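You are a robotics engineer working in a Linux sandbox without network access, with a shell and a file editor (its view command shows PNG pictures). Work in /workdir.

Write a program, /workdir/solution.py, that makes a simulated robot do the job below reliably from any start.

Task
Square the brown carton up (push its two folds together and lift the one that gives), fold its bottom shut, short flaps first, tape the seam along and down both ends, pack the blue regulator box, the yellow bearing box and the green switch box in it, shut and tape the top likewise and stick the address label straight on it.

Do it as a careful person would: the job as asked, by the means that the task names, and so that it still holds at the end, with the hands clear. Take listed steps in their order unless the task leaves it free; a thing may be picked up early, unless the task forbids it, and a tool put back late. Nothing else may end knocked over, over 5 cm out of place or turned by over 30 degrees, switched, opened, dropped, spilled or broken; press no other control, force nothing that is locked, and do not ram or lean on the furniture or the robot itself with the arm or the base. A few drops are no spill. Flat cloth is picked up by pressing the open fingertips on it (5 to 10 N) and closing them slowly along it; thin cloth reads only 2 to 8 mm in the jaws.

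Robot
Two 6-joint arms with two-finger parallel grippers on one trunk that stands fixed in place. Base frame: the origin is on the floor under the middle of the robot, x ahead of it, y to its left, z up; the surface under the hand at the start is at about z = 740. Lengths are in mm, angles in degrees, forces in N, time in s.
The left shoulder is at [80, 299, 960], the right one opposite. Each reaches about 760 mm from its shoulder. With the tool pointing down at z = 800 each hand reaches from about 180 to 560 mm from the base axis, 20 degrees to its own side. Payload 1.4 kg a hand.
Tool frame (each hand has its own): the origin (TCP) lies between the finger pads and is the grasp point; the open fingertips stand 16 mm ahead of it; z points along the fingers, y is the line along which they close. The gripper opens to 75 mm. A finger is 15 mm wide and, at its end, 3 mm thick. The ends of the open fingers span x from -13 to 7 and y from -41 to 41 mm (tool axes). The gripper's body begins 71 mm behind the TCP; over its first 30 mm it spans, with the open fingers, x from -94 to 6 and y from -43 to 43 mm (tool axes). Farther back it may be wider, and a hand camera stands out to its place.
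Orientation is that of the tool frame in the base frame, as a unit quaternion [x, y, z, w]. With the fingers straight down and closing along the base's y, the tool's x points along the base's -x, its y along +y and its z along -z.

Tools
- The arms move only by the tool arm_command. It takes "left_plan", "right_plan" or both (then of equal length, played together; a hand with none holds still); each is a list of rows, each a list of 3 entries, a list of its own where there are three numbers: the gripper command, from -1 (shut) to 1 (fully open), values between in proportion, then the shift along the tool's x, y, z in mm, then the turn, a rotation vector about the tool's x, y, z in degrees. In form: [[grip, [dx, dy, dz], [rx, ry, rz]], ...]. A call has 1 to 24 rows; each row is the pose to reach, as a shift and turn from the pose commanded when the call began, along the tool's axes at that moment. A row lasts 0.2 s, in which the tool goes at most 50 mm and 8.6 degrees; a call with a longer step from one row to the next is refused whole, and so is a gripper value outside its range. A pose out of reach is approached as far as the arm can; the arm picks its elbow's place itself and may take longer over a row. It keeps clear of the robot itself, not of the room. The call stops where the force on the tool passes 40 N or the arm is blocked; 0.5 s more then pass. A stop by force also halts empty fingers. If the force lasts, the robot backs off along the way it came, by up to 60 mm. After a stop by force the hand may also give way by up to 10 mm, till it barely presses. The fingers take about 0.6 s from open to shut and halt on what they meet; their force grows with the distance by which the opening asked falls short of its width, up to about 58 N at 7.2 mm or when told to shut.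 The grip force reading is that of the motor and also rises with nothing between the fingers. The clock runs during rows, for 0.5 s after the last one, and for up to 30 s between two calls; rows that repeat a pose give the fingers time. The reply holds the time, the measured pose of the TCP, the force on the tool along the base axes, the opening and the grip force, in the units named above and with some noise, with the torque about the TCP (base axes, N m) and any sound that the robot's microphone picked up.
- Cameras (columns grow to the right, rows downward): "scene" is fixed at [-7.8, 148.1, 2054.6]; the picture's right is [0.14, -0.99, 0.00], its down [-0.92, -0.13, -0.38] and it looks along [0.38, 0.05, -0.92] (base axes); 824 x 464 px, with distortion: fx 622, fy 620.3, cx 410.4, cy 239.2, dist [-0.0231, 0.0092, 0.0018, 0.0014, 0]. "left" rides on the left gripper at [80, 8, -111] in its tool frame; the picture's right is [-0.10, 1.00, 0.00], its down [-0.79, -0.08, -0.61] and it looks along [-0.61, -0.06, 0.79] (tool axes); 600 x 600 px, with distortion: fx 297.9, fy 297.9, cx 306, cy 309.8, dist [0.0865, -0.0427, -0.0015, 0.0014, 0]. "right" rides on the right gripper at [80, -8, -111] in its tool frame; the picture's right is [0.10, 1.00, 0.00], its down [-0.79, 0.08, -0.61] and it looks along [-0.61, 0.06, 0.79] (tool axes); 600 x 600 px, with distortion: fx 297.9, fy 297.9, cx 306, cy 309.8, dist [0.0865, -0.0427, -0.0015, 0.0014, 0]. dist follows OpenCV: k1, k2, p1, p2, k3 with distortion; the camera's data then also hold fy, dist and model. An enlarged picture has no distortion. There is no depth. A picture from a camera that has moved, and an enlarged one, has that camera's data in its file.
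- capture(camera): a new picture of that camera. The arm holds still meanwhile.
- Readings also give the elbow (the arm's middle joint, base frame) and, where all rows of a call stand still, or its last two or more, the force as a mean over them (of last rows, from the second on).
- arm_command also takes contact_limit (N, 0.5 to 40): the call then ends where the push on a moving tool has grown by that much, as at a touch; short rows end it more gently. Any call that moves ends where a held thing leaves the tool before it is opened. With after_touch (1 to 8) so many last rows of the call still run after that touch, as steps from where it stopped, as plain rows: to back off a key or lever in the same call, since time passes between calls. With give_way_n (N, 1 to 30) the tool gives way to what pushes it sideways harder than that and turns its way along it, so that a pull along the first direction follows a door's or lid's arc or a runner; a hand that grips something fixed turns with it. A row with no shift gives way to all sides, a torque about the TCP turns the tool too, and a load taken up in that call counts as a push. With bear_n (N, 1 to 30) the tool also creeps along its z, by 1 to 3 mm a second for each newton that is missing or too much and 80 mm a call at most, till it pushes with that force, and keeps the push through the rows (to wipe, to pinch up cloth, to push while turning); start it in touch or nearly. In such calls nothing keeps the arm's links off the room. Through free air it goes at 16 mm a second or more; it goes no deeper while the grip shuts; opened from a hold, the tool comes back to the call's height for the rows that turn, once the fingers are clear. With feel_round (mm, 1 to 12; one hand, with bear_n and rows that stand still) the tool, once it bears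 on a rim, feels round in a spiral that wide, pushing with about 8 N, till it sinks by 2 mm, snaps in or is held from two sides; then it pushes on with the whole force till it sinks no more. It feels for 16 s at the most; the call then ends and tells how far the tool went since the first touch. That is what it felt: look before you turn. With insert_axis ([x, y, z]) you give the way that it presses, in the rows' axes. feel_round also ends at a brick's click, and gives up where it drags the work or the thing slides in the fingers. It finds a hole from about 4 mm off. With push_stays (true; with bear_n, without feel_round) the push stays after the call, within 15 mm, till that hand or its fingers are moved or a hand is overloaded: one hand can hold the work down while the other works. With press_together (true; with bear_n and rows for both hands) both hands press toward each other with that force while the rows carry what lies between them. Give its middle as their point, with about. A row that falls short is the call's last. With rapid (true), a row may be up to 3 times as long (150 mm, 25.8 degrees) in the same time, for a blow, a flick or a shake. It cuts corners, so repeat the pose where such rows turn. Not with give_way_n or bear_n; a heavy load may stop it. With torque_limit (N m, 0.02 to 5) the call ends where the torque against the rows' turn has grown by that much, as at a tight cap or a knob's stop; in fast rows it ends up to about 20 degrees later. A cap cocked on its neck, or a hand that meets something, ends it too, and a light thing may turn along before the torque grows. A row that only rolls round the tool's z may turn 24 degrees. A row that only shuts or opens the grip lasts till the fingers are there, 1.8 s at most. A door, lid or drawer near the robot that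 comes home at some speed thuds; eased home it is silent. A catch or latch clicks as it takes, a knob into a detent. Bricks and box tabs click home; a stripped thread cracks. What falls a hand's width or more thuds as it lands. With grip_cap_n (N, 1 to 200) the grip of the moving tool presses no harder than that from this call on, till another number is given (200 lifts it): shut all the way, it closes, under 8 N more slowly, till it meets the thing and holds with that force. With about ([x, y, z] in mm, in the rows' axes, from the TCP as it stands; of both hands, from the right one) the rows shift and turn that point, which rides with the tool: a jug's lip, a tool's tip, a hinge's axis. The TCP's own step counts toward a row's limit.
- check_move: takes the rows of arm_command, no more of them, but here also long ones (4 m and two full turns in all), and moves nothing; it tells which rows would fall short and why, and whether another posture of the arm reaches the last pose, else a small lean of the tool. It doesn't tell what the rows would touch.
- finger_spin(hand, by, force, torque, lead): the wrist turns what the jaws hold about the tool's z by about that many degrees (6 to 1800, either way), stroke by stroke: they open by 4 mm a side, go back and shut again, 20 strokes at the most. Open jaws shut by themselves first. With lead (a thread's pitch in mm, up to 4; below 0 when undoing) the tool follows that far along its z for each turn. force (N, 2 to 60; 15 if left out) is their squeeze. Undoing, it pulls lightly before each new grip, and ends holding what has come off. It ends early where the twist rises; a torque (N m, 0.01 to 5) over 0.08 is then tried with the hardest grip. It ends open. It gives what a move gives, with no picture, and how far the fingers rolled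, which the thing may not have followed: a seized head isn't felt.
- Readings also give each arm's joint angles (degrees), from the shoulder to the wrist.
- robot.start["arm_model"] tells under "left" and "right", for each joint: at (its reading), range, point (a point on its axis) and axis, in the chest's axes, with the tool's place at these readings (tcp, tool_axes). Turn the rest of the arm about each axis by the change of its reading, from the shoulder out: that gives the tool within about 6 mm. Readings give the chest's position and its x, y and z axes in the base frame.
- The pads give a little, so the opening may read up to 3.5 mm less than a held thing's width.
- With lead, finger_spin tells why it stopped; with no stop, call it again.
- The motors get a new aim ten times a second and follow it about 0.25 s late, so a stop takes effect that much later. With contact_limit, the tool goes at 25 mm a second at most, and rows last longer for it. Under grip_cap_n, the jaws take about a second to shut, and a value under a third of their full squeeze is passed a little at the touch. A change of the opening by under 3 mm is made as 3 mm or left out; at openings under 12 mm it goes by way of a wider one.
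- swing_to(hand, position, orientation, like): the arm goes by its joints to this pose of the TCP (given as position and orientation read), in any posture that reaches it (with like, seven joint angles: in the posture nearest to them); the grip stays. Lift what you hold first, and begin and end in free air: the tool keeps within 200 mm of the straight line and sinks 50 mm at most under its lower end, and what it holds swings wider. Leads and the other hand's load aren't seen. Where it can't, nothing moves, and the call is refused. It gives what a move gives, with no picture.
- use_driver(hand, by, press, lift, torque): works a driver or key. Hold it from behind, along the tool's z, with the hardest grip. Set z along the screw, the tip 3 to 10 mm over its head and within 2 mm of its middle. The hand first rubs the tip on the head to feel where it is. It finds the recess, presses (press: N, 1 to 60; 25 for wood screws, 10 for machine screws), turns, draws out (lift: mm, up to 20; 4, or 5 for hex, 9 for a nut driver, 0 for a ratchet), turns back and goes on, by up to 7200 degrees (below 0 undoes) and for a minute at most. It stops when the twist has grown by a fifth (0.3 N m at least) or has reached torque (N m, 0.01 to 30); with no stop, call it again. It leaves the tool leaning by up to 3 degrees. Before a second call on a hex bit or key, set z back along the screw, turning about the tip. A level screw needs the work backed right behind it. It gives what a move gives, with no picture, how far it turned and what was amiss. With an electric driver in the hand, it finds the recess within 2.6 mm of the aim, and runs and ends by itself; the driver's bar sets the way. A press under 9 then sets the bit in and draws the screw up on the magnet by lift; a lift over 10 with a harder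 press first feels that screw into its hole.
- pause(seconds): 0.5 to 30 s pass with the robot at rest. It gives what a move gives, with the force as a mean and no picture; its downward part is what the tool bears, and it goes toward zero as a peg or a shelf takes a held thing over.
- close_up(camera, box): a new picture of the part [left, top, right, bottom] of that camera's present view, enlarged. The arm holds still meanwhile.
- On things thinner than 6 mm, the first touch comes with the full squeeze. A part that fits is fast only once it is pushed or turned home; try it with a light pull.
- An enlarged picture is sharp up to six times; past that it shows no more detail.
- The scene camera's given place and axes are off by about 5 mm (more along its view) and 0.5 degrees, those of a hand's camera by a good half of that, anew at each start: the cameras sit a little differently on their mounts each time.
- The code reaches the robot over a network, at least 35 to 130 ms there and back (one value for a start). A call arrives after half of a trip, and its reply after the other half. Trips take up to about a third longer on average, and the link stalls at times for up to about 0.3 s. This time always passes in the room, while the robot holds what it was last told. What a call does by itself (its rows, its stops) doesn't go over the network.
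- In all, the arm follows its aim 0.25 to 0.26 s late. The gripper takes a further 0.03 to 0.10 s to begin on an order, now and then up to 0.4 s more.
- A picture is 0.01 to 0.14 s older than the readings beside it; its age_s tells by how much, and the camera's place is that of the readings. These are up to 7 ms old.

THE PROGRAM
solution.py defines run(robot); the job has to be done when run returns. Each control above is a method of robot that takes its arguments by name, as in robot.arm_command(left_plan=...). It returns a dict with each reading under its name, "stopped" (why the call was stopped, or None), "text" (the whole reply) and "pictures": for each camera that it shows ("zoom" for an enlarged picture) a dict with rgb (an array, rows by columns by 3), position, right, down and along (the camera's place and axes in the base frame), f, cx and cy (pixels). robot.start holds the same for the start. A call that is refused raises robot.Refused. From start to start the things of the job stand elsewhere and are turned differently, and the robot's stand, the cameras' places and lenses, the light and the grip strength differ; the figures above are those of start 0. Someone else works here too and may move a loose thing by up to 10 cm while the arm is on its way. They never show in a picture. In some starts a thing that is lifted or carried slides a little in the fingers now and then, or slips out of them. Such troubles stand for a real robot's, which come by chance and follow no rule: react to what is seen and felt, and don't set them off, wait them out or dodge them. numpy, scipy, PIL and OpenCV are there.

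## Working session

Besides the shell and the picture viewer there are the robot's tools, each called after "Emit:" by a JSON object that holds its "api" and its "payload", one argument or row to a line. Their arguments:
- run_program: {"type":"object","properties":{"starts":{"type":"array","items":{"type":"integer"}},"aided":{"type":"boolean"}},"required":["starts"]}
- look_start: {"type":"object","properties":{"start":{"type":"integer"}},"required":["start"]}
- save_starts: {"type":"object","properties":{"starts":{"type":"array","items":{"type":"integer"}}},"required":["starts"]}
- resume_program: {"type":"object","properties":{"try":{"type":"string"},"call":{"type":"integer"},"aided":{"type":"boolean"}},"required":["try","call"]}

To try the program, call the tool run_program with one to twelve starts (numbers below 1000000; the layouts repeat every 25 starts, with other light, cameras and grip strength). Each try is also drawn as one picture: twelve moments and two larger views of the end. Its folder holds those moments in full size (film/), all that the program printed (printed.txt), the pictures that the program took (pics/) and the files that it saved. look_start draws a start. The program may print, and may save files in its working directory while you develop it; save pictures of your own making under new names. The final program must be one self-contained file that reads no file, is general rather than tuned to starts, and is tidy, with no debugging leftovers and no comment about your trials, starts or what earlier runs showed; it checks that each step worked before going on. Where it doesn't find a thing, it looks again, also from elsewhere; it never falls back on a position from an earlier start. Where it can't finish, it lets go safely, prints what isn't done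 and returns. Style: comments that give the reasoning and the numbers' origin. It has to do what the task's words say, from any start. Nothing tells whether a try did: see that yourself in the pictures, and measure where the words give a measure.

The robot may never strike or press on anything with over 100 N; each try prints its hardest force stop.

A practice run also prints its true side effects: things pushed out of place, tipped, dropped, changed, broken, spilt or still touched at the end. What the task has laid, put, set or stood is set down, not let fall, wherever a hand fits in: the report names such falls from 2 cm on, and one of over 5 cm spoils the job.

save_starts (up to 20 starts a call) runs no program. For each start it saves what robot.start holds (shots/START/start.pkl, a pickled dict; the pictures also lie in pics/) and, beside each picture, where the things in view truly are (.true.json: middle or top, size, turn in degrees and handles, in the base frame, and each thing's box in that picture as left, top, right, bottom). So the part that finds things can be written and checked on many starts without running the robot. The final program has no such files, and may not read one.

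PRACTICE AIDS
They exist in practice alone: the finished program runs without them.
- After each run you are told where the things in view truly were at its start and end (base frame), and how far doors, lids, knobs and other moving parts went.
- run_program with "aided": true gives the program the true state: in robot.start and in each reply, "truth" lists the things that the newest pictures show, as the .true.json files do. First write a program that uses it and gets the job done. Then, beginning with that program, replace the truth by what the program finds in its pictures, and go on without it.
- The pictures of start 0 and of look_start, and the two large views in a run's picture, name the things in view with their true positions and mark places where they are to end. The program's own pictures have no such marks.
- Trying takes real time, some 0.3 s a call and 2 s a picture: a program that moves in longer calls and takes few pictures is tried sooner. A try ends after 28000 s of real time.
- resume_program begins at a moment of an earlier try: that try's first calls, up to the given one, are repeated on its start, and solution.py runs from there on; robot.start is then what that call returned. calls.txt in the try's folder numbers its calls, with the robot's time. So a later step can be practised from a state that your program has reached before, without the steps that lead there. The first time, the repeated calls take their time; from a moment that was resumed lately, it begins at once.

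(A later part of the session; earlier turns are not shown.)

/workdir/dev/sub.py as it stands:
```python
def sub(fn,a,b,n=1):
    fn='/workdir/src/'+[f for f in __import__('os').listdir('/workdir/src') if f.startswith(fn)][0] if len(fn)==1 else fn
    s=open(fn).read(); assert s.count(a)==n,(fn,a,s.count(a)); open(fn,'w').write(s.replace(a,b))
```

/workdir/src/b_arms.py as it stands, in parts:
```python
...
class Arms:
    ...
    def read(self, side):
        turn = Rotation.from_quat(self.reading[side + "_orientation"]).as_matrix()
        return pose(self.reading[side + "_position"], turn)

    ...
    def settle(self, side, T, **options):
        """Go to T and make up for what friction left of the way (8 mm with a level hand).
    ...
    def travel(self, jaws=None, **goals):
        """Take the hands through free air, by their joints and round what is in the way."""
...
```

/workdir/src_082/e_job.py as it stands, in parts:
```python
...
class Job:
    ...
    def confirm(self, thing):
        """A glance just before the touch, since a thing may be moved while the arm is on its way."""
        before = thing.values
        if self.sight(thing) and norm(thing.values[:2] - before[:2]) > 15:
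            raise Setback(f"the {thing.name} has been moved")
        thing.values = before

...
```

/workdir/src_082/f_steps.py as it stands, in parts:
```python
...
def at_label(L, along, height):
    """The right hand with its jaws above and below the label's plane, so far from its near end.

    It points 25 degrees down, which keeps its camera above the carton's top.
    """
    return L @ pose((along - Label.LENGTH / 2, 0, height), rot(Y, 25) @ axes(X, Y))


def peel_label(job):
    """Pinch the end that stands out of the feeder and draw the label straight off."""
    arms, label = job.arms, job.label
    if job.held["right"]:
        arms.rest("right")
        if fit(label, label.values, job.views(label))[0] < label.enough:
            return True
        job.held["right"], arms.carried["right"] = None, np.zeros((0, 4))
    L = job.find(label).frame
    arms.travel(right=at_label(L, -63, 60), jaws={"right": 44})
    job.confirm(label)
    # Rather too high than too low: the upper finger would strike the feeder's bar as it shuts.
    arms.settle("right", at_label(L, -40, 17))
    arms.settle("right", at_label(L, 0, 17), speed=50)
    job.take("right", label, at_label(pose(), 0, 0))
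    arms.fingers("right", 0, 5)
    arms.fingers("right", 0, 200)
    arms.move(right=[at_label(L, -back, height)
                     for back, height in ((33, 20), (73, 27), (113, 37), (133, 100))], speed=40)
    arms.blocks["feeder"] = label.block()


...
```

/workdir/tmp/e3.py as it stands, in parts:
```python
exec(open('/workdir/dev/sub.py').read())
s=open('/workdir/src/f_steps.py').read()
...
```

Emit:
{"api": "run_program", "payload": {
  "starts": [69,30,16,34],
  "aided": true
}}

```text
start 69: the program ran to its end; ended at 224 s after 159 calls; force stops 0; side effects: none; picture: runs/083_start69/film.png
truly, at the start (base frame, mm): brown carton middle [471.0, 215.0, 742.0], turned -70.0 degrees; blue regulator box middle [438.0, 477.0, 760.0], turned -26.0 degrees; brown carton inside top [429.0, 200.0, 828.0], turned -70.0 degrees; yellow bearing box middle [539.0, 416.0, 755.0], turned 109.0 degrees; green switch box middle [656.0, 438.0, 757.0], turned -166.0 degrees; address label middle [740.0, 0.0, 815.0], turned -105.0 degrees; brown carton back bottom flap middle [441.0, 23.0, 752.0], turned to 0.0 degrees (shut 90.0, open 0.0); brown carton right bottom flap middle [457.0, -8.0, 745.0], turned to -0.0 degrees (shut 90.0, open 0.0); brown carton front bottom flap middle [383.0, 183.0, 742.0], turned to 0.0 degrees (shut 90.0, open 0.0); brown carton left bottom flap middle [374.0, 217.0, 749.0], turned to 0.0 degrees (shut 90.0, open 0.0); brown carton back wall middle [529.0, 56.0, 752.0], turned to 178.0 degrees (shut 90.0, open 0.0); red tape gun middle [486.0, -162.0, 769.0], turned 19.0 degrees; brown carton left wall middle [459.0, 248.0, 749.0], turned to 2.0 degrees (shut 90.0, open 0.0); brown carton back top flap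 middle [617.0, 88.0, 752.0], turned to 0.0 degrees (shut 90.0, open 0.0); brown carton front top flap middle [559.0, 247.0, 742.0], turned to 0.0 degrees (shut 90.0, open 0.0); brown carton left top flap middle [543.0, 279.0, 749.0], turned to 0.0 degrees (shut 90.0, open 0.0)
truly, at the end (base frame, mm): brown carton middle [453.0, 53.0, 742.0], turned -87.0 degrees; blue regulator box middle [438.0, 477.0, 760.0], turned -26.0 degrees; brown carton inside top [409.0, 50.0, 828.0], turned -87.0 degrees; yellow bearing box middle [539.0, 416.0, 755.0], turned 109.0 degrees; green switch box middle [656.0, 438.0, 757.0], turned -166.0 degrees; address label middle [740.0, 0.0, 815.0], turned -105.0 degrees; brown carton back bottom flap middle [369.0, -122.0, 752.0], turned to 0.0 degrees (shut 90.0, open 0.0); brown carton left bottom flap middle [362.0, 83.0, 749.0], turned to 0.0 degrees (shut 90.0, open 0.0); brown carton back wall middle [462.0, -117.0, 752.0], turned to 178.0 degrees (shut 90.0, open 0.0); brown carton front bottom flap middle [360.0, 48.0, 742.0], turned to 0.1 degrees (shut 90.0, open 0.0); brown carton left wall middle [451.0, 88.0, 749.0], turned to 2.0 degrees (shut 90.0, open 0.0); red tape gun middle [456.0, -459.0, 769.0], turned -89.0 degrees; brown carton back top flap middle [556.0, -112.0, 752.0], turned to 0.0 degrees (shut 90.0, open 0.0); brown carton left top flap middle [541.0, 93.0, 749.0], turned to 0.0 degrees (shut 90.0, open 0.0)
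truly, parts that move: brown carton back bottom flap turns from 90 (shut) to 0 (open) degrees: 0 at the start, 0 to 0 on the way, 0 at the end; brown carton right bottom flap turns from 90 (shut) to 0 (open) degrees: -0 at the start, -0 to -0 on the way, 0 at the end; brown carton front bottom flap turns from 90 (shut) to 0 (open) degrees: 0 at the start, 0 to 0.1 on the way, 0.1 at the end; brown carton left bottom flap turns from 90 (shut) to 0 (open) degrees: 0 at the start, 0 to 0 on the way, 0 at the end; brown carton back wall turns from 90 (shut) to 0 (open) degrees: 178 at the start, 178 to 178 on the way, 178 at the end; brown carton left wall turns from 90 (shut) to 0 (open) degrees: 2 at the start, 2 to 2 on the way, 2 at the end; brown carton back top flap turns from 90 (shut) to 0 (open) degrees: 0 at the start, 0 to 0 on the way, 0 at the end; brown carton front top flap turns from 90 (shut) to 0 (open) degrees: 0 at the start, 0 to 0 on the way, -0 at the end

start 30: the program ran to its end; ended at 242 s after 173 calls; force stops 0; side effects: address label is still touched; picture: runs/083_start30/film.png
truly, at the start (base frame, mm): brown carton middle [405.0, 175.0, 742.0], turned -90.0 degrees; blue regulator box middle [516.0, 361.0, 760.0], turned 102.0 degrees; brown carton inside top [360.0, 175.0, 828.0], turned -90.0 degrees; yellow bearing box middle [360.0, 398.0, 755.0], turned 15.0 degrees; green switch box middle [626.0, 281.0, 757.0], turned -158.0 degrees; address label middle [640.0, -60.0, 815.0], turned -90.0 degrees; brown carton back bottom flap middle [311.0, 5.0, 752.0], turned to 0.0 degrees (shut 90.0, open 0.0); brown carton back wall middle [405.0, 5.0, 752.0], turned to 178.0 degrees (shut 90.0, open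 0.0); brown carton left bottom flap middle [315.0, 210.0, 749.0], turned to 0.0 degrees (shut 90.0, open 0.0); brown carton front bottom flap middle [311.0, 175.0, 742.0], turned to 0.0 degrees (shut 90.0, open 0.0); brown carton left wall middle [405.0, 210.0, 749.0], turned to 2.0 degrees (shut 90.0, open 0.0); brown carton back top flap middle [499.0, 5.0, 752.0], turned to 0.0 degrees (shut 90.0, open 0.0); brown carton left top flap middle [495.0, 210.0, 749.0], turned to 0.0 degrees (shut 90.0, open 0.0); red tape gun middle [449.0, -246.0, 769.0], turned 10.0 degrees; brown carton front top flap middle [499.0, 175.0, 742.0], turned to 0.0 degrees (shut 90.0, open 0.0); boxed table fan middle [455.0, 725.0, 820.0], turned -90.0 degrees
truly, at the end (base frame, mm): brown carton middle [426.0, 52.0, 742.0], turned -91.0 degrees; blue regulator box middle [516.0, 361.0, 760.0], turned 102.0 degrees; brown carton inside top [381.0, 53.0, 828.0], turned -91.0 degrees; yellow bearing box middle [360.0, 398.0, 755.0], turned 15.0 degrees; green switch box middle [626.0, 281.0, 757.0], turned -158.0 degrees; address label middle [316.0, -222.0, 993.0], turned 84.0 degrees; brown carton back bottom flap middle [329.0, -116.0, 752.0], turned to 0.0 degrees (shut 90.0, open 0.0); brown carton back wall middle [423.0, -118.0, 752.0], turned to 178.0 degrees (shut 90.0, open 0.0); brown carton left bottom flap middle [337.0, 89.0, 749.0], turned to 0.0 degrees (shut 90.0, open 0.0); brown carton left wall middle [427.0, 87.0, 749.0], turned to 2.0 degrees (shut 90.0, open 0.0); brown carton front bottom flap middle [332.0, 54.0, 742.0], turned to 0.1 degrees (shut 90.0, open 0.0); brown carton back top flap middle [517.0, -120.0, 752.0], turned to 0.0 degrees (shut 90.0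, open 0.0); red tape gun middle [450.0, -478.0, 769.0], turned -89.0 degrees; brown carton left top flap middle [516.0, 85.0, 749.0], turned to 0.0 degrees (shut 90.0, open 0.0); brown carton front top flap middle [520.0, 50.0, 742.0], turned to 0.0 degrees (shut 90.0, open 0.0)
truly, parts that move: brown carton back bottom flap turns from 90 (shut) to 0 (open) degrees: 0 at the start, 0 to 0 on the way, 0 at the end; brown carton back wall turns from 90 (shut) to 0 (open) degrees: 178 at the start, 178 to 178 on the way, 178 at the end; brown carton left bottom flap turns from 90 (shut) to 0 (open) degrees: 0 at the start, 0 to 0 on the way, 0 at the end; brown carton front bottom flap turns from 90 (shut) to 0 (open) degrees: 0 at the start, 0 to 0.1 on the way, 0.1 at the end; brown carton left wall turns from 90 (shut) to 0 (open) degrees: 2 at the start, 2 to 2 on the way, 2 at the end; brown carton back top flap turns from 90 (shut) to 0 (open) degrees: 0 at the start, 0 to 0 on the way, 0 at the end; brown carton left top flap turns from 90 (shut) to 0 (open) degrees: 0 at the start, 0 to 0 on the way, 0 at the end; brown carton front top flap turns from 90 (shut) to 0 (open) degrees: 0 at the start, 0 to 0 on the way, 0 at the end

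start 16: the program ran to its end; ended at 377 s after 271 calls; force stops 0; side effects: none; picture: runs/083_start16/film.png
truly, at the start (base frame, mm): brown carton middle [505.0, 225.0, 742.0], turned -90.0 degrees; blue regulator box middle [698.0, 502.0, 760.0], turned -147.0 degrees; brown carton inside top [460.0, 225.0, 828.0], turned -90.0 degrees; yellow bearing box middle [546.0, 391.0, 755.0], turned -114.0 degrees; green switch box middle [712.0, 397.0, 757.0], turned -68.0 degrees; address label middle [740.0, -10.0, 815.0], turned -90.0 degrees; brown carton back bottom flap middle [411.0, 55.0, 752.0], turned to 0.0 degrees (shut 90.0, open 0.0); brown carton right bottom flap middle [415.0, 20.0, 745.0], turned to -0.0 degrees (shut 90.0, open 0.0); brown carton back wall middle [505.0, 55.0, 752.0], turned to 178.0 degrees (shut 90.0, open 0.0); brown carton front bottom flap middle [411.0, 225.0, 742.0], turned to 0.0 degrees (shut 90.0, open 0.0); brown carton left bottom flap middle [415.0, 260.0, 749.0], turned to 0.0 degrees (shut 90.0, open 0.0); dustpan middle [-40.0, 710.0, 832.0], turned 90.0 degrees; brown carton back top flap middle [599.0, 55.0, 752.0], turned to 0.0 degrees (shut 90.0, open 0.0); red tape gun middle [549.0, -196.0, 769.0], turned 10.0 degrees; brown carton left wall middle [505.0, 260.0, 749.0], turned to 2.0 degrees (shut 90.0, open 0.0)
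truly, at the end (base frame, mm): brown carton middle [447.0, 50.0, 742.0], turned -89.0 degrees; blue regulator box middle [698.0, 502.0, 760.0], turned -147.0 degrees; brown carton inside top [402.0, 50.0, 828.0], turned -89.0 degrees; yellow bearing box middle [546.0, 391.0, 755.0], turned -114.0 degrees; green switch box middle [712.0, 397.0, 757.0], turned -68.0 degrees; address label middle [638.0, -28.0, 742.0], turned 20.0 degrees; brown carton back bottom flap middle [356.0, -121.0, 752.0], turned to 0.0 degrees (shut 90.0, open 0.0); brown carton left bottom flap middle [356.0, 84.0, 749.0], turned to 0.0 degrees (shut 90.0, open 0.0); brown carton back wall middle [450.0, -120.0, 752.0], turned to 178.0 degrees (shut 90.0, open 0.0); brown carton front bottom flap middle [353.0, 49.0, 742.0], turned to 0.1 degrees (shut 90.0, open 0.0); brown carton left wall middle [446.0, 85.0, 749.0], turned to 2.0 degrees (shut 90.0, open 0.0); red tape gun middle [416.0, -480.0, 769.0], turned -90.0 degrees; brown carton left top flap middle [536.0, 87.0, 749.0], turned to 0.0 degrees (shut 90.0, open 0.0); brown carton back top flap middle [544.0, -118.0, 752.0], turned to 0.0 degrees (shut 90.0, open 0.0); brown carton front top flap middle [541.0, 52.0, 742.0], turned to 0.0 degrees (shut 90.0, open 0.0)
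truly, parts that move: brown carton back bottom flap turns from 90 (shut) to 0 (open) degrees: 0 at the start, 0 to 0 on the way, 0 at the end; brown carton right bottom flap turns from 90 (shut) to 0 (open) degrees: -0 at the start, -0 to -0 on the way, 0 at the end; brown carton back wall turns from 90 (shut) to 0 (open) degrees: 178 at the start, 178 to 178 on the way, 178 at the end; brown carton front bottom flap turns from 90 (shut) to 0 (open) degrees: 0 at the start, 0 to 0.1 on the way, 0.1 at the end; brown carton left bottom flap turns from 90 (shut) to 0 (open) degrees: 0 at the start, 0 to 0 on the way, 0 at the end; brown carton back top flap turns from 90 (shut) to 0 (open) degrees: 0 at the start, 0 to 0 on the way, 0 at the end; brown carton left wall turns from 90 (shut) to 0 (open) degrees: 2 at the start, 2 to 2 on the way, 2 at the end; brown carton left top flap turns from 90 (shut) to 0 (open) degrees: 0 at the start, 0 to 0 on the way, 0 at the end
peel_test: the arm stopped: stopped in row 6 (right hand): the held thing left the tool; the commanded pose is now the measured one
peel_test: the arm stopped: stopped in row 5 (right hand): the held thing left the tool; the commanded pose is now the measured one

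start 34: the program ran to its end; ended at 299 s after 218 calls; force stops 0; side effects: address label is still touched; picture: runs/083_start34/film.png
truly, at the start (base frame, mm): brown carton middle [405.0, 175.0, 742.0], turned -90.0 degrees; blue regulator box middle [307.0, 490.0, 760.0], turned 72.0 degrees; brown carton inside top [360.0, 175.0, 828.0], turned -90.0 degrees; yellow bearing box middle [430.0, 336.0, 755.0], turned 29.0 degrees; green switch box middle [608.0, 316.0, 757.0], turned 107.0 degrees; address label middle [640.0, -60.0, 815.0], turned -90.0 degrees; brown carton back bottom flap middle [311.0, 5.0, 752.0], turned to 0.0 degrees (shut 90.0, open 0.0); brown carton back wall middle [405.0, 5.0, 752.0], turned to 178.0 degrees (shut 90.0, open 0.0); brown carton front bottom flap middle [311.0, 175.0, 742.0], turned to 0.0 degrees (shut 90.0, open 0.0); brown carton left bottom flap middle [315.0, 210.0, 749.0], turned to 0.0 degrees (shut 90.0, open 0.0); brown carton left wall middle [405.0, 210.0, 749.0], turned to 2.0 degrees (shut 90.0, open 0.0); brown carton back top flap middle [499.0, 5.0, 752.0], turned to 0.0 degrees (shut 90.0, open 0.0); brown carton front top flap middle [499.0, 175.0, 742.0], turned to 0.0 degrees (shut 90.0, open 0.0); brown carton left top flap middle [495.0, 210.0, 749.0], turned to 0.0 degrees (shut 90.0, open 0.0); red tape gun middle [449.0, -246.0, 769.0], turned 10.0 degrees
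truly, at the end (base frame, mm): brown carton middle [418.0, 50.0, 742.0], turned -90.0 degrees; blue regulator box middle [307.0, 490.0, 760.0], turned 72.0 degrees; brown carton inside top [373.0, 50.0, 828.0], turned -90.0 degrees; yellow bearing box middle [430.0, 336.0, 755.0], turned 29.0 degrees; green switch box middle [608.0, 316.0, 757.0], turned 107.0 degrees; address label middle [295.0, -219.0, 993.0], turned 85.0 degrees; brown carton back bottom flap middle [325.0, -120.0, 752.0], turned to 0.0 degrees (shut 90.0, open 0.0); brown carton left bottom flap middle [328.0, 85.0, 749.0], turned to 0.0 degrees (shut 90.0, open 0.0); brown carton back wall middle [419.0, -120.0, 752.0], turned to 178.0 degrees (shut 90.0, open 0.0); brown carton left wall middle [418.0, 85.0, 749.0], turned to 2.0 degrees (shut 90.0, open 0.0); brown carton front bottom flap middle [324.0, 50.0, 742.0], turned to 0.1 degrees (shut 90.0, open 0.0); red tape gun middle [425.0, -471.0, 769.0], turned -89.0 degrees; brown carton back top flap middle [513.0, -119.0, 752.0], turned to 0.0 degrees (shut 90.0, open 0.0); brown carton left top flap middle [508.0, 86.0, 749.0], turned to 0.0 degrees (shut 90.0, open 0.0); brown carton front top flap middle [512.0, 51.0, 742.0], turned to 0.0 degrees (shut 90.0, open 0.0)
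truly, parts that move: brown carton back bottom flap turns from 90 (shut) to 0 (open) degrees: 0 at the start, 0 to 0 on the way, 0 at the end; brown carton back wall turns from 90 (shut) to 0 (open) degrees: 178 at the start, 178 to 178 on the way, 178 at the end; brown carton front bottom flap turns from 90 (shut) to 0 (open) degrees: 0 at the start, 0 to 0.1 on the way, 0.1 at the end; brown carton left bottom flap turns from 90 (shut) to 0 (open) degrees: 0 at the start, 0 to 0 on the way, 0 at the end; brown carton left wall turns from 90 (shut) to 0 (open) degrees: 2 at the start, 2 to 2 on the way, 2 at the end; brown carton back top flap turns from 90 (shut) to 0 (open) degrees: 0 at the start, 0 to 0 on the way, 0 at the end; brown carton front top flap turns from 90 (shut) to 0 (open) degrees: 0 at the start, 0 to 0 on the way, 0 at the end; brown carton left top flap turns from 90 (shut) to 0 (open) degrees: 0 at the start, 0 to 0 on the way, 0 at the end
peel_test: the arm stopped: stopped in row 5 (right hand): the held thing left the tool; the commanded pose is now the measured one
```

```bash
cd /workdir; for s in 69 30 16 34; do echo == $s; awk '/STEP.*peel_test/{p=1} p' runs/083_start$s/log.txt | grep -v margin | cut -c1-190 | head -26; done; python3 -c "
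import cv2,numpy as np,glob
for s in (69,30,16,34):
    fs=sorted(glob.glob(f'runs/083_start{s}/peel_*.jpg')); ims=[cv2.resize(cv2.imread(f),(900,450)) for f in fs]
    while len(ims)<6: ims.append(ims[0]*0)
    cv2.imwrite(f'tmp/p{s}.jpg',np.vstack([np.hstack(ims[i:i+2]) for i in (0,2,4)]))
"
```

```text
== 69
STEP 106 t=164 [6] peel_test  #0
  see 109 Label#0 slr s=0.90 [730.5 -19.6 -16.5] (0.4s) TRUE [740.0, 0.0, 815.0] yaw-105 tilt0
  side (100, 170, 20, 45)
    111 peel_test:2212 l tip[659  21 851] e[0 2 2] r[0 1 1] F[-4  0  1] o74.8
    114 peel_test:2213 r tip[626   5 867] e[-2 -2  2] r[-0  0  1] F[-4 -4  1] o43.9
    115 peel_test:2214 r tip[647   0 826] e[-3 -1  2] r[-1 -0  0] F[-5 -4  2] o43.9
    116 peel_test:2214 r tip[652   3 829] e[-1  1  6] r[-0 -1  0] F[-9 -7  3] o43.9
  snap a tip in label [-25.   -0.9  14.3] label [730.5 -19.6 -16.5] [740.0, 0.0, 815.0] yaw-105 tilt0
    121 peel_test:2215 r tip[676   1 813] e[-13  12 -12] r[-2  2  3] F[-10  -4   2] o43.9
    122 peel_test:2215 r tip[679  -1 814] e[-20  18 -20] r[-3  4  3] F[-12  -4   1] o43.9
  snap b tip in label [ 2.6  2.9 -0.8] label [730.5 -19.6 -16.5] [740.0, 0.0, 815.0] yaw-105 tilt0
    127 peel_test:2216 r tip[644   1 812] e[ -1  -1 -12] r[-1  1  0] F[ 5  4 -2] o43.9
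    128 peel_test:2217 r tip[629   9 861] e[ 2  2 -5] r[-0  0  0] F[ 4  4 -3] o75.1
    129 peel_test:2218 r tip[650   2 827] e[-0  1  3] r[-0 -0 -0] F[-8 -7  3] o75.1
    130 peel_test:2218 r tip[651   1 828] e[1 1 5] r[-0 -0 -0] F[-2 -0  0] o75.1
    131 peel_test:2219 r tip[676   1 814] e[-13  12 -11] r[-2  2  2] F[-9 -4  2] o75.1
    132 peel_test:2219 r tip[679  -1 814] e[-19  18 -19] r[-3  3  3] F[-5  2 -1] o75.1
  snap c tip in label [ 2.6  3.5 -1. ] label [730.5 -19.6 -16.5] [740.0, 0.0, 815.0] yaw-105 tilt0
    137 peel_test:2220 r tip[680  -1 813] e[-18  18 -20] r[-2  4  4] F[-6  0 -0] o30.3
  snap d tip in label [ 3.2  3.4 -1.9] label [730.5 -19.6 -16.5] [740.0, 0.0, 815.0] yaw-105 tilt0
    142 peel_test:2221 r tip[680  -2 813] e[-18  18 -20] r[-2  4  3] F[-6 -0 -1] o0.3
    143 peel_test:2221 r tip[680  -2 813] e[-18  17 -20] r[-2  4  3] F[-7 -1 -1] o0.3
  snap e tip in label [ 3.7  2.8 -1.8] label [730.5 -19.6 -16.5] [740.0, 0.0, 815.0] yaw-105 tilt0
    149 peel_test:2222 r tip[559  28 894] e[ 1  1 -7] r[0 0 0] F[ 3  1 -2] o0.3
  snap f tip in label [-120.8   -2.7   78.5] label [730.5 -19.6 -16.5] [740.0, 0.0, 815.0] yaw-105 tilt0
    156 run:2185 l tip[ 290  250 1031] e[ 3 -1  2] r[-0 -1 -0] F[2 0 1] o74.8 | r tip[ 288 -252 1031] e[ 1 -0  2] r[-0 -0 -0] F[ 2 -1  2] o0.3
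== 30
STEP 122 t=187 [6] peel_test  #0
  see 125 Label#0 slr s=0.89 [625.  -60.8   0.1] (0.3s) TRUE [640.0, -60.0, 815.0] yaw-90 tilt0
  side (90, 170, 20, 0)
    126 peel_test:2212 l tip[580 -37 866] e[-0  3  4] r[ 0 -0  0] F[-8  2  0] o74.6
    128 peel_test:2213 r tip[521 -64 872] e[2 0 4] r[-0 -0  0] F[2 1 0] o43.9
    129 peel_test:2214 r tip[540 -64 828] e[-3  0  2] r[-0  0  0] F[-4 -1  4] o43.9
    130 peel_test:2214 r tip[542 -63 825] e[-2  1  2] r[-0  0  0] F[-4 -2  3] o43.9
  snap a tip in label [-25.7  -2.4  10.4] label [625.  -60.8   0.1] [640.0, -60.0, 815.0] yaw-90 tilt0
    135 peel_test:2215 r tip[582 -63 831] e[-1  1  6] r[ 0 -1 -0] F[-4 -2  2] o43.9
    136 peel_test:2215 r tip[581 -64 823] e[-2  1  2] r[ 0  0 -0] F[-1  0  0] o43.9
  snap b tip in label [13.4 -2.7  8.3] label [625.  -60.8   0.1] [640.0, -60.0, 815.0] yaw-90 tilt0
    141 peel_test:2216 r tip[536 -66 817] e[-1 -2 -8] r[-1  1  0] F[ 3  1 -2] o43.9
    142 peel_test:2217 r tip[523 -63 866] e[ 3  1 -3] r[ 0 -0 -0] F[ 3  1 -3] o74.9
    143 peel_test:2218 r tip[540 -63 826] e[-3  1  1] r[ 0  0 -0] F[-3 -1  3] o74.9
    144 peel_test:2218 r tip[544 -63 828] e[-1  2  3] r[ 1 -0 -0] F[-2 -1  4] o74.9
    145 peel_test:2219 r tip[582 -62 831] e[-0  2  6] r[ 1 -1 -0] F[-5 -1  2] o74.9
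    146 peel_test:2219 r tip[582 -63 825] e[-1  2  4] r[ 0 -0 -0] F[-5 -2  4] o74.9
  snap c tip in label [13.5 -2.6  9.8] label [625.  -60.8   0.1] [640.0, -60.0, 815.0] yaw-90 tilt0
    151 peel_test:2220 r tip[581 -63 824] e[-1  2  3] r[ 0 -0 -0] F[-2 -1  2] o29.7
  snap d tip in label [13.4 -2.4  8.6] label [625.  -60.8   0.1] [640.0, -60.0, 815.0] yaw-90 tilt0
    156 peel_test:2221 r tip[584 -63 828] e[0 2 7] r[ 0 -1 -0] F[-3 -1  2] o0.3
    157 peel_test:2221 r tip[584 -63 828] e[0 2 7] r[ 0 -1 -0] F[-3 -0  2] o0.3
  snap e tip in label [15.5 -1.9 13.5] label [625.  -60.8   0.1] [642.0, -59.0, 823.0] yaw-89 tilt0
    163 peel_test:2222 r tip[452 -64 906] e[ 2  0 -2] r[-0  0  0] F[ 3  1 -2] o0.3
  snap f tip in label [-116.3   -2.6   90.9] label [625.  -60.8   0.1] [502.0, -60.0, 875.0] yaw-88 tilt39
    170 run:2185 l tip[ 289  250 1031] e[ 2 -1  2] r[-0 -0 -0] F[1 1 1] o74.6 | r tip[ 286 -250 1025] e[ 0  0 -4] r[-0  1 -0] F[ 1  2 -2] o0.3
== 16
STEP 106 t=173 [6] peel_test  #0
  see 109 Label#0 slr s=0.86 [736.9   9.9   1.7] (0.3s) TRUE [740.0, -10.0, 815.0] yaw-90 tilt0
  side (90, 170, 20, 45)
    110 peel_test:2212 l tip[660  34 853] e[0 4 4] r[0 0 0] F[-10   2   2] o74.5
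    112 peel_test:2213 r tip[630   1 870] e[-1 -3  2] r[-0  0  0] F[-2 -2  1] o44.1
    113 peel_test:2214 r tip[653   4 828] e[-2 -1  3] r[-0  0  0] F[-7 -3  4] o44.1
    114 peel_test:2214 r tip[654   5 826] e[-2 -0  3] r[-0  0  0] F[-4 -1  1] o44.1
  snap a tip in label [-25.7  -2.7  10.7] label [736.9   9.9   1.7] [740.0, -10.0, 815.0] yaw-90 tilt0
    119 peel_test:2215 r tip[684  14 818] e[-10   8  -7] r[-1  1  2] F[-12  -5   3] o44.1
    120 peel_test:2215 r tip[688  15 819] e[-14  15 -11] r[-1  2  3] F[-10  -2   1] o44.1
  snap b tip in label [8.  6.8 3.8] label [736.9   9.9   1.7] [740.0, -10.0, 815.0] yaw-90 tilt0
    125 peel_test:2216 r tip[649   3 814] e[ -1  -1 -11] r[-1  1  1] F[ 4  2 -3] o44.1
    126 peel_test:2217 r tip[634   4 862] e[ 2 -1 -6] r[-0 -0  0] F[ 4  3 -2] o74.9
    127 peel_test:2218 r tip[652   4 827] e[-3 -0  2] r[-0  0 -0] F[ 0  1 -1] o74.9
    128 peel_test:2218 r tip[654   5 829] e[-2  1  5] r[ 0 -0 -0] F[-5 -2  2] o74.9
    129 peel_test:2219 r tip[685  13 819] e[-9  7 -6] r[-1  1  2] F[-4  0 -0] o74.9
    130 peel_test:2219 r tip[688  14 819] e[-13  14 -10] r[-1  2  3] F[-9 -1  2] o74.9
  snap c tip in label [8.2 5.9 4. ] label [736.9   9.9   1.7] [740.0, -10.0, 815.0] yaw-90 tilt0
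    135 peel_test:2220 r tip[688  14 819] e[-13  13 -10] r[-1  2  3] F[-8 -2  1] o30.4
  snap d tip in label [8.5 5.8 4.1] label [736.9   9.9   1.7] [740.0, -10.0, 815.0] yaw-90 tilt0
    140 peel_test:2221 r tip[690  14 821] e[-11  14  -8] r[-1  1  3] F[-6 -1  1] o1.5
    141 peel_test:2221 r tip[690  14 821] e[-11  13  -8] r[-1  2  3] F[-8 -1  1] o1.5
  snap e tip in label [10.1  5.7  5.8] label [736.9   9.9   1.7] [742.0, -9.0, 817.0] yaw-89 tilt1
     !! 146 stopped in row 6 (right hand): the held thing left the tool; the commanded pose is now the measured one
    146 peel_test:2222 r tip[654   3 817] e[ 91  -3 -92] r[-0  2  0] F[ 0 -0  0] o0.0
  ## peel_test: the arm stopped: stopped in row 6 (right hand): the held thing left the tool; the commanded pose is now the measured one
== 34
STEP 121 t=188 [6] peel_test  #0
  see 124 Label#0 slr s=0.89 [648.1 -59.7  -0. ] (0.3s) TRUE [640.0, -60.0, 815.0] yaw-90 tilt0
  side (90, 170, 20, 45)
    125 peel_test:2212 l tip[571 -34 851] e[-1  3  2] r[ 0 -0  0] F[-7  2  2] o74.9
    127 peel_test:2213 r tip[544 -63 874] e[2 0 6] r[-0 -0  0] F[ 0 -1  2] o44.1
    128 peel_test:2214 r tip[564 -64 829] e[-2 -1  4] r[-0  0 -0] F[-4 -2  2] o44.1
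    129 peel_test:2214 r tip[565 -62 824] e[-2 -1  2] r[-0  0 -0] F[-4 -0  2] o44.1
  snap a tip in label [-26.1  -2.9   9.3] label [648.1 -59.7  -0. ] [640.0, -60.0, 815.0] yaw-90 tilt0
    134 peel_test:2215 r tip[593 -55 815] e[-12   6 -10] r[-1  2  2] F[-6 -2  0] o44.1
    135 peel_test:2215 r tip[598 -55 815] e[-16  11 -17] r[-2  3  3] F[-6  0 -1] o44.1
  snap b tip in label [7.4 4.2 0.5] label [648.1 -59.7  -0. ] [640.0, -60.0, 815.0] yaw-90 tilt0
    140 peel_test:2216 r tip[559 -64 817] e[-2 -1 -8] r[-1  1  0] F[ 4  0 -3] o44.1
    141 peel_test:2217 r tip[543 -63 868] e[ 1 -0 -1] r[-0 -0  0] F[ 4  2 -2] o74.9
    142 peel_test:2218 r tip[562 -63 825] e[-4 -1  0] r[-0  0 -0] F[-3 -2  4] o74.9
    143 peel_test:2218 r tip[566 -61 827] e[-2  1  1] r[ 0 -0 -0] F[-2 -1  2] o74.9
    144 peel_test:2219 r tip[595 -56 817] e[-11   6  -8] r[-1  1  2] F[-5 -1  0] o74.9
    145 peel_test:2219 r tip[598 -54 815] e[-15  12 -16] r[-2  2  3] F[-6 -1 -0] o74.9
  snap c tip in label [7.3 5.4 0.3] label [648.1 -59.7  -0. ] [640.0, -60.0, 815.0] yaw-90 tilt0
    150 peel_test:2220 r tip[598 -55 814] e[-15  11 -16] r[-2  3  3] F[-5  1 -1] o30.4
  snap d tip in label [ 7.3  4.4 -0.5] label [648.1 -59.7  -0. ] [640.0, -60.0, 815.0] yaw-90 tilt0
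    155 peel_test:2221 r tip[599 -56 814] e[-15  11 -17] r[-2  3  3] F[-4  0 -0] o0.8
    156 peel_test:2221 r tip[599 -56 814] e[-15  11 -17] r[-2  3  3] F[-5  1 -0] o0.8
  snap e tip in label [ 7.7  3.9 -0.9] label [648.1 -59.7  -0. ] [640.0, -60.0, 817.0] yaw-90 tilt3
     !! 161 stopped in row 5 (right hand): the held thing left the tool; the commanded pose is now the measured one
    161 peel_test:2222 r tip[586 -67 819] e[113  -1 -88] r[-1  1  0] F[0 0 0] o0.0
  ## peel_test: the arm stopped: stopped in row 5 (right hand): the held thing left the tool; the commanded pose is now the measured one
```

View /workdir/tmp/p69.jpg

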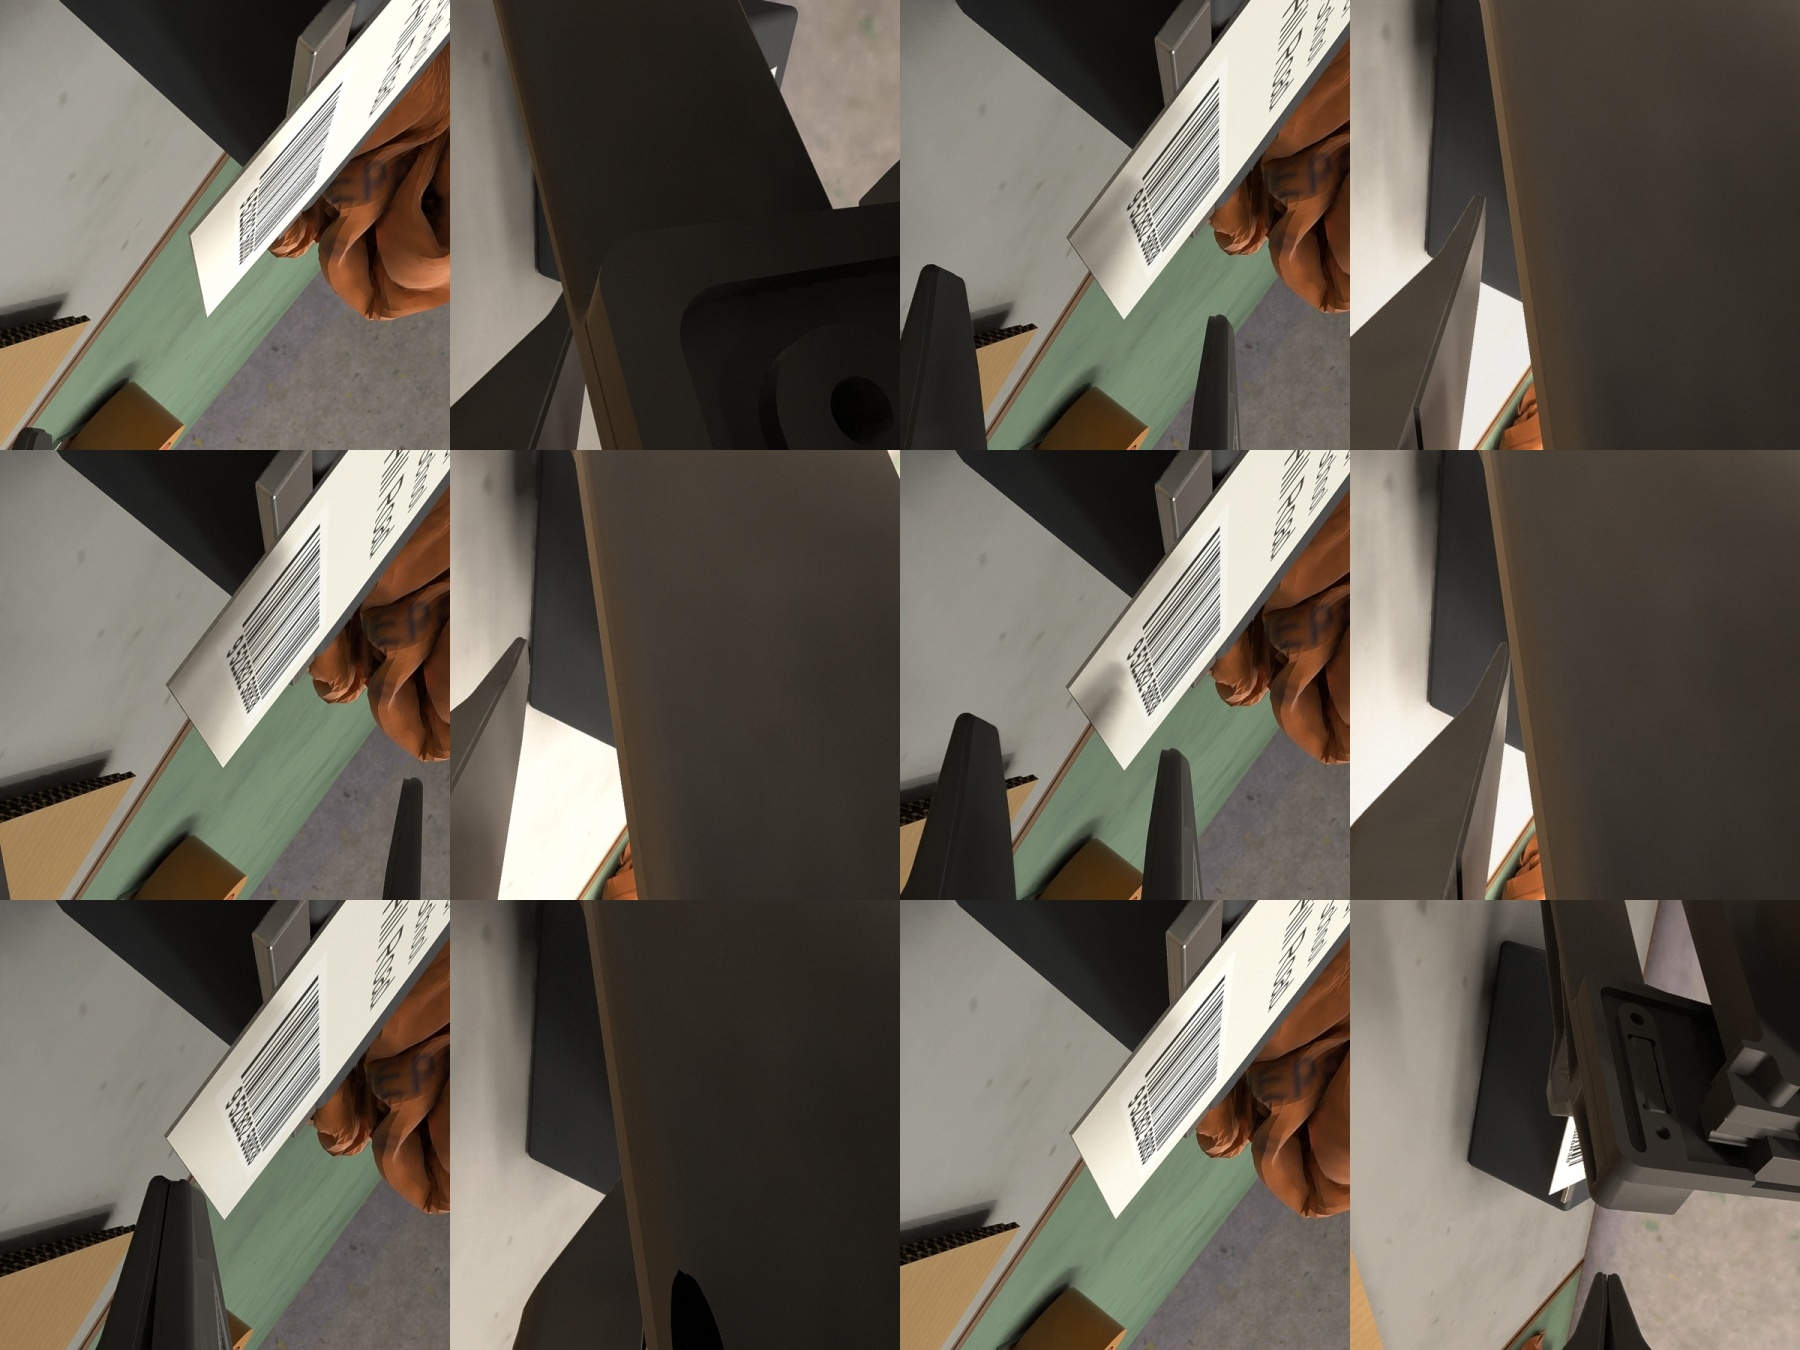

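View /workdir/tmp/p30.jpg

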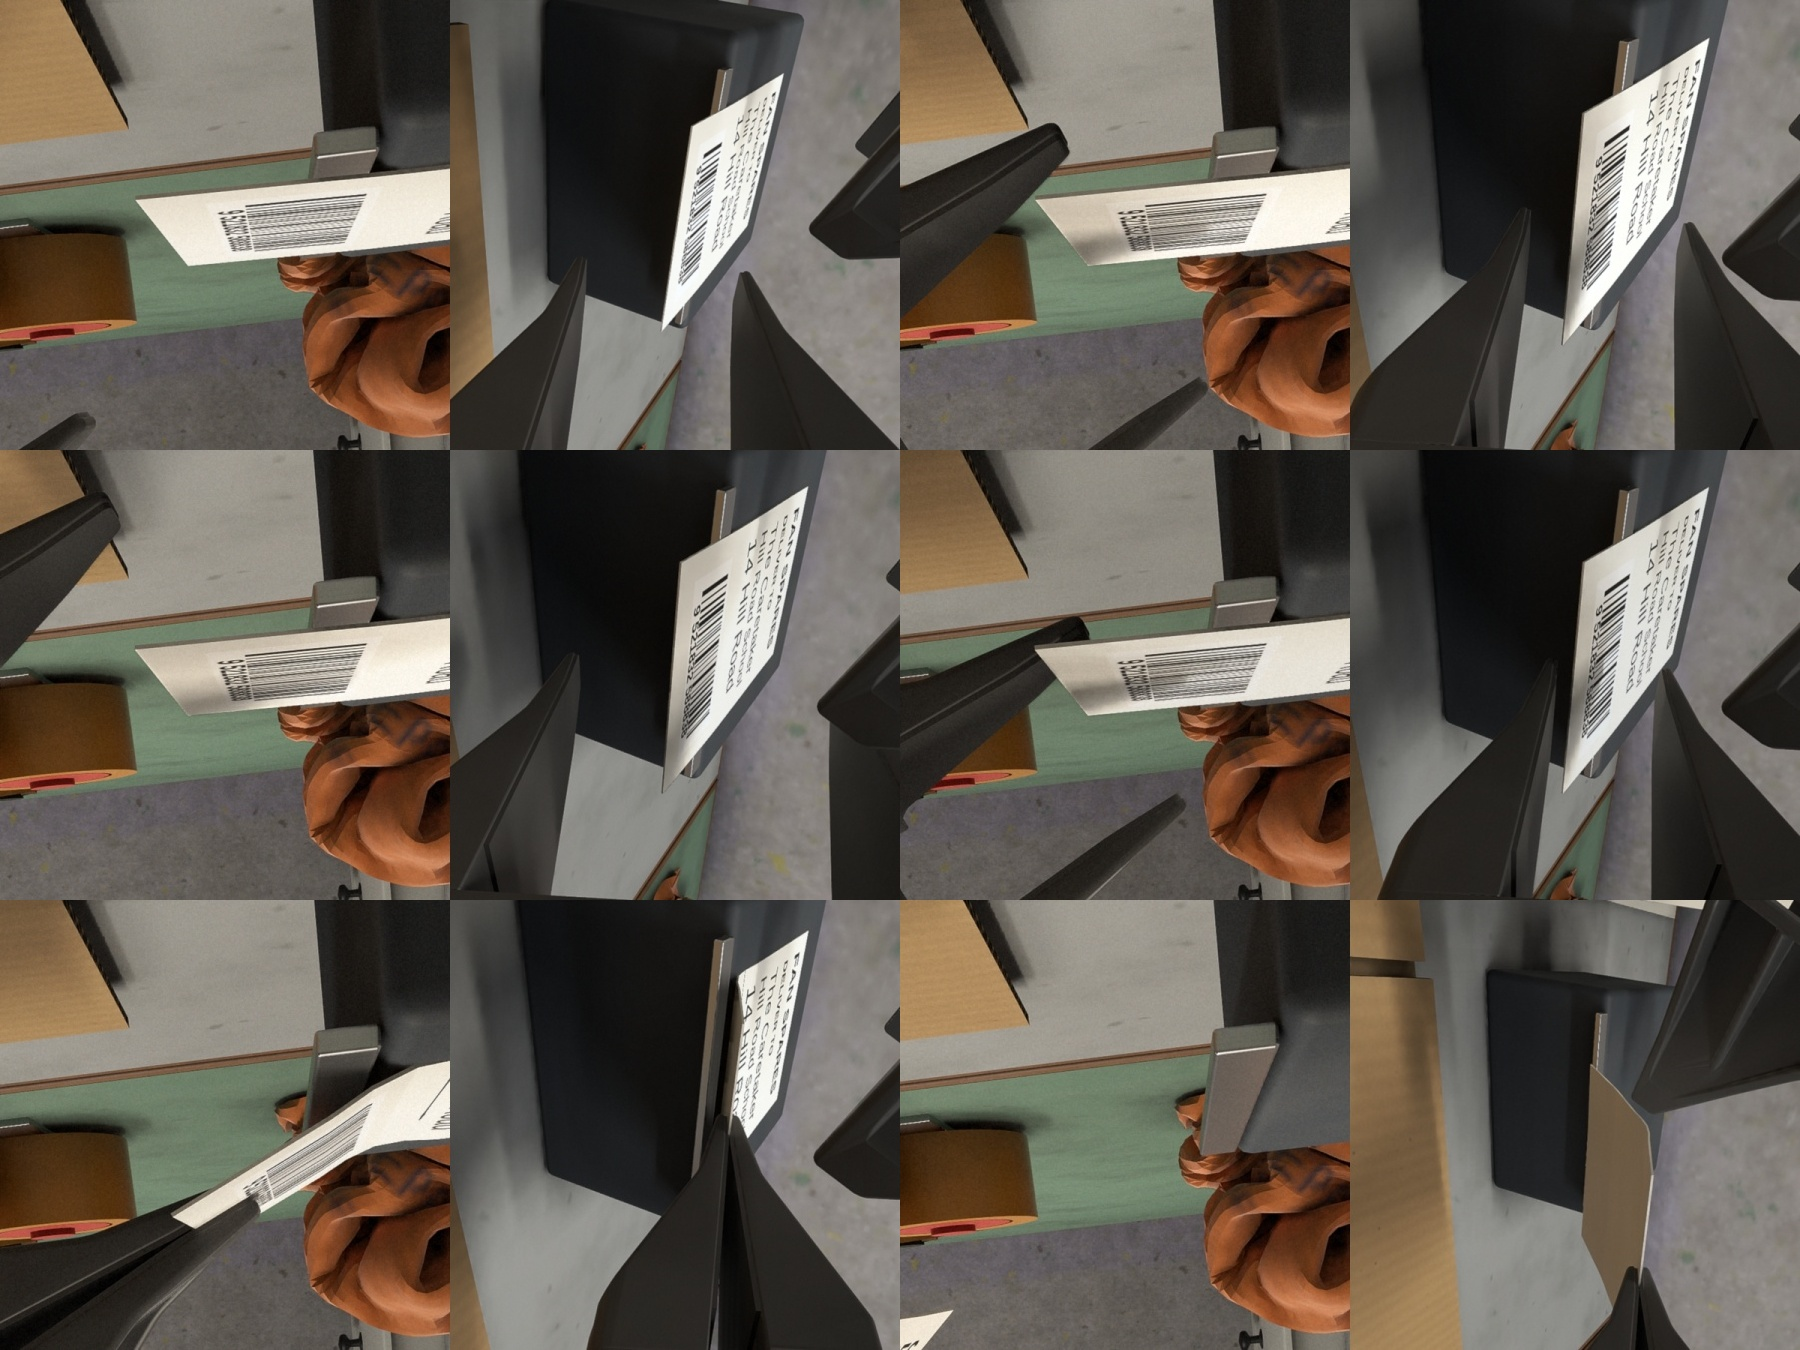

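```bash
cd /workdir
python3 - <<'EOF'
exec(open('dev/sub.py').read())
sub('f','''    arms.travel(right=at_label(L, -63, 60), jaws={"right": 44})
    job.confirm(label)
    # Rather too high than too low: the upper finger would strike the feeder's bar as it shuts.
    arms.settle("right", at_label(L, -40, 17))
    arms.settle("right", at_label(L, 0, 17), speed=50)
''','''    arms.travel(right=at_label(L, -63, 60), jaws={"right": 75})
    job.confirm(label)
    # Wide open, the lower finger passes well under the label. It lifts the end as it shuts; any
    # lower, the sloping jaws would bend the label against the feeder's bar.
    arms.settle("right", at_label(L, -40, 19))
    arms.settle("right", at_label(L, 3, 19), speed=50)
''')
sub('f','((33, 20), (73, 27)','((33, 22), (73, 27)')
EOF
grep -n "slipped" -B12 -A14 runs/082_start54/log.txt | cut -c1-180 | head -60; ls runs/082_start54/v03[5-9]*.jpg
```

```text
201-         roller [  6.9 -45.8  14.5]
202-     !! 298 heard: rip, rip, rip
203-    298 run_gun:1747 r tip[ 427   34 1123] e[ 2 -2 20] r[ 3 -3 -1] F[-1 -6 -2] o21.8
204-         roller [ 8.3 98.1 15.8]
205-     !! 300 heard: rip, snap
206-    300 run_gun:1749 r tip[ 415   72 1095] e[ 0  1 15] r[ 3 -1  0] F[0 0 2] o21.8
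207-         roller [  2.4 137.5 -12. ]
208-    301 run_gun:1751 r tip[ 460  -74 1181] e[  2   5 -38] r[-4  6  0] F[ 4  5 -1] o21.8
209-         roller [11.8  3.3 76.7]
210-     !! 302 heard: rip, snap, thud / stopped in row 9 (right hand): the held thing left the tool; the commanded pose is now the measured one
211-    302 put_gun:1291 r tip[ 523 -204 1056] e[ 75 247 249] r[ 42 -59 -33] F[1 1 0] o0.0
212-  ## tape: the arm stopped: stopped in row 9 (right hand): the held thing left the tool; the commanded pose is now the measured one
213:  ## the tape gun has slipped out of the fingers
214-    303 let_go:1173 r tip[ 524 -204 1056] e[0 0 0] r[0 0 0] F[-0  0 -0] o45.0
215-    304 back_off:1186 r tip[ 496 -206 1141] e[-1 -2  1] r[ 0 -0  0] F[-3 -3 -6] o45.0
216-STEP 305 t=540 [12] tape  #1
217-    306 look:1147 l tip[ 288  252 1030] e[2 1 1] r[0 0 0] F[ 0 -0 -0] o56.6 | r tip[ 289 -253 1030] e[ 2 -2  2] r[-1  0  0] F[1 2 1] o45.0
218-  see 311 Carton#0 slr s=0.92 [423.6 -64.2  16.3  90.4  89.5  89.7  90.   90. ] (0.6s) TRUE 
219-  tape (np.True_, np.True_, np.False_)
220-  tape (np.True_, np.True_, np.False_)
221-STEP 312 t=548 [12] place [425, -50, 17] #0
222-    314 place:1541 l tip[344  78 970] e[-3  2 -2] r[ 0  0 -0] F[-4  3 -3] o0.0 | r tip[ 431 -224  973] e[-4 -1  0] r[-0  0  0] F[-2 -0 -1] o0.0
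223-  see 317 Carton#0 slr s=0.87 [421.2 -64.6 196.3  90.4  89.2  89.   90.   90. ] (0.4s) TRUE 
224-    318 place:1544 l tip[351  66 902] e[2 0 5] r[-0 -0 -0] F[-1  1  2] o0.0 | r tip[ 434 -215  904] e[ 2 -2  6] r[ 0 -1  0] F[0 0 2] o0.0
225-    319 place:1545 l tip[355  45 900] e[ -8  16 -11] r[3 2 1] F[-5  6 -1] o0.0 | r tip[ 424 -193  895] e[  8 -12  -5] r[-2 -1 -2] F[ 4 -4 -1] o0.0
226-    320 place:1546 l tip[475  50 899] e[15 10  1] r[ 2 -4  2] F[-7  2 -1] o0.0 | r tip[274 -93 897] e[-16 -12 -16] r[-4  4  1] F[-3 -4 -2] o0.0
227-    321 place:1548 l tip[494  62 900] e[-1  0  2] r[ 0 -0  0] F[-6 -0  0] o0.0 | r tip[ 258 -104  898] e[3 2 1] r[ 0 -0 -0] F[3 1 1] o0.0
runs/082_start54/v0360.jpg
runs/082_start54/v0364.jpg
runs/082_start54/v0368.jpg
runs/082_start54/v0372.jpg
runs/082_start54/v0376.jpg
runs/082_start54/v0380.jpg
runs/082_start54/v0385.jpg
runs/082_start54/v0392.jpg
runs/082_start54/v0396.jpg
```

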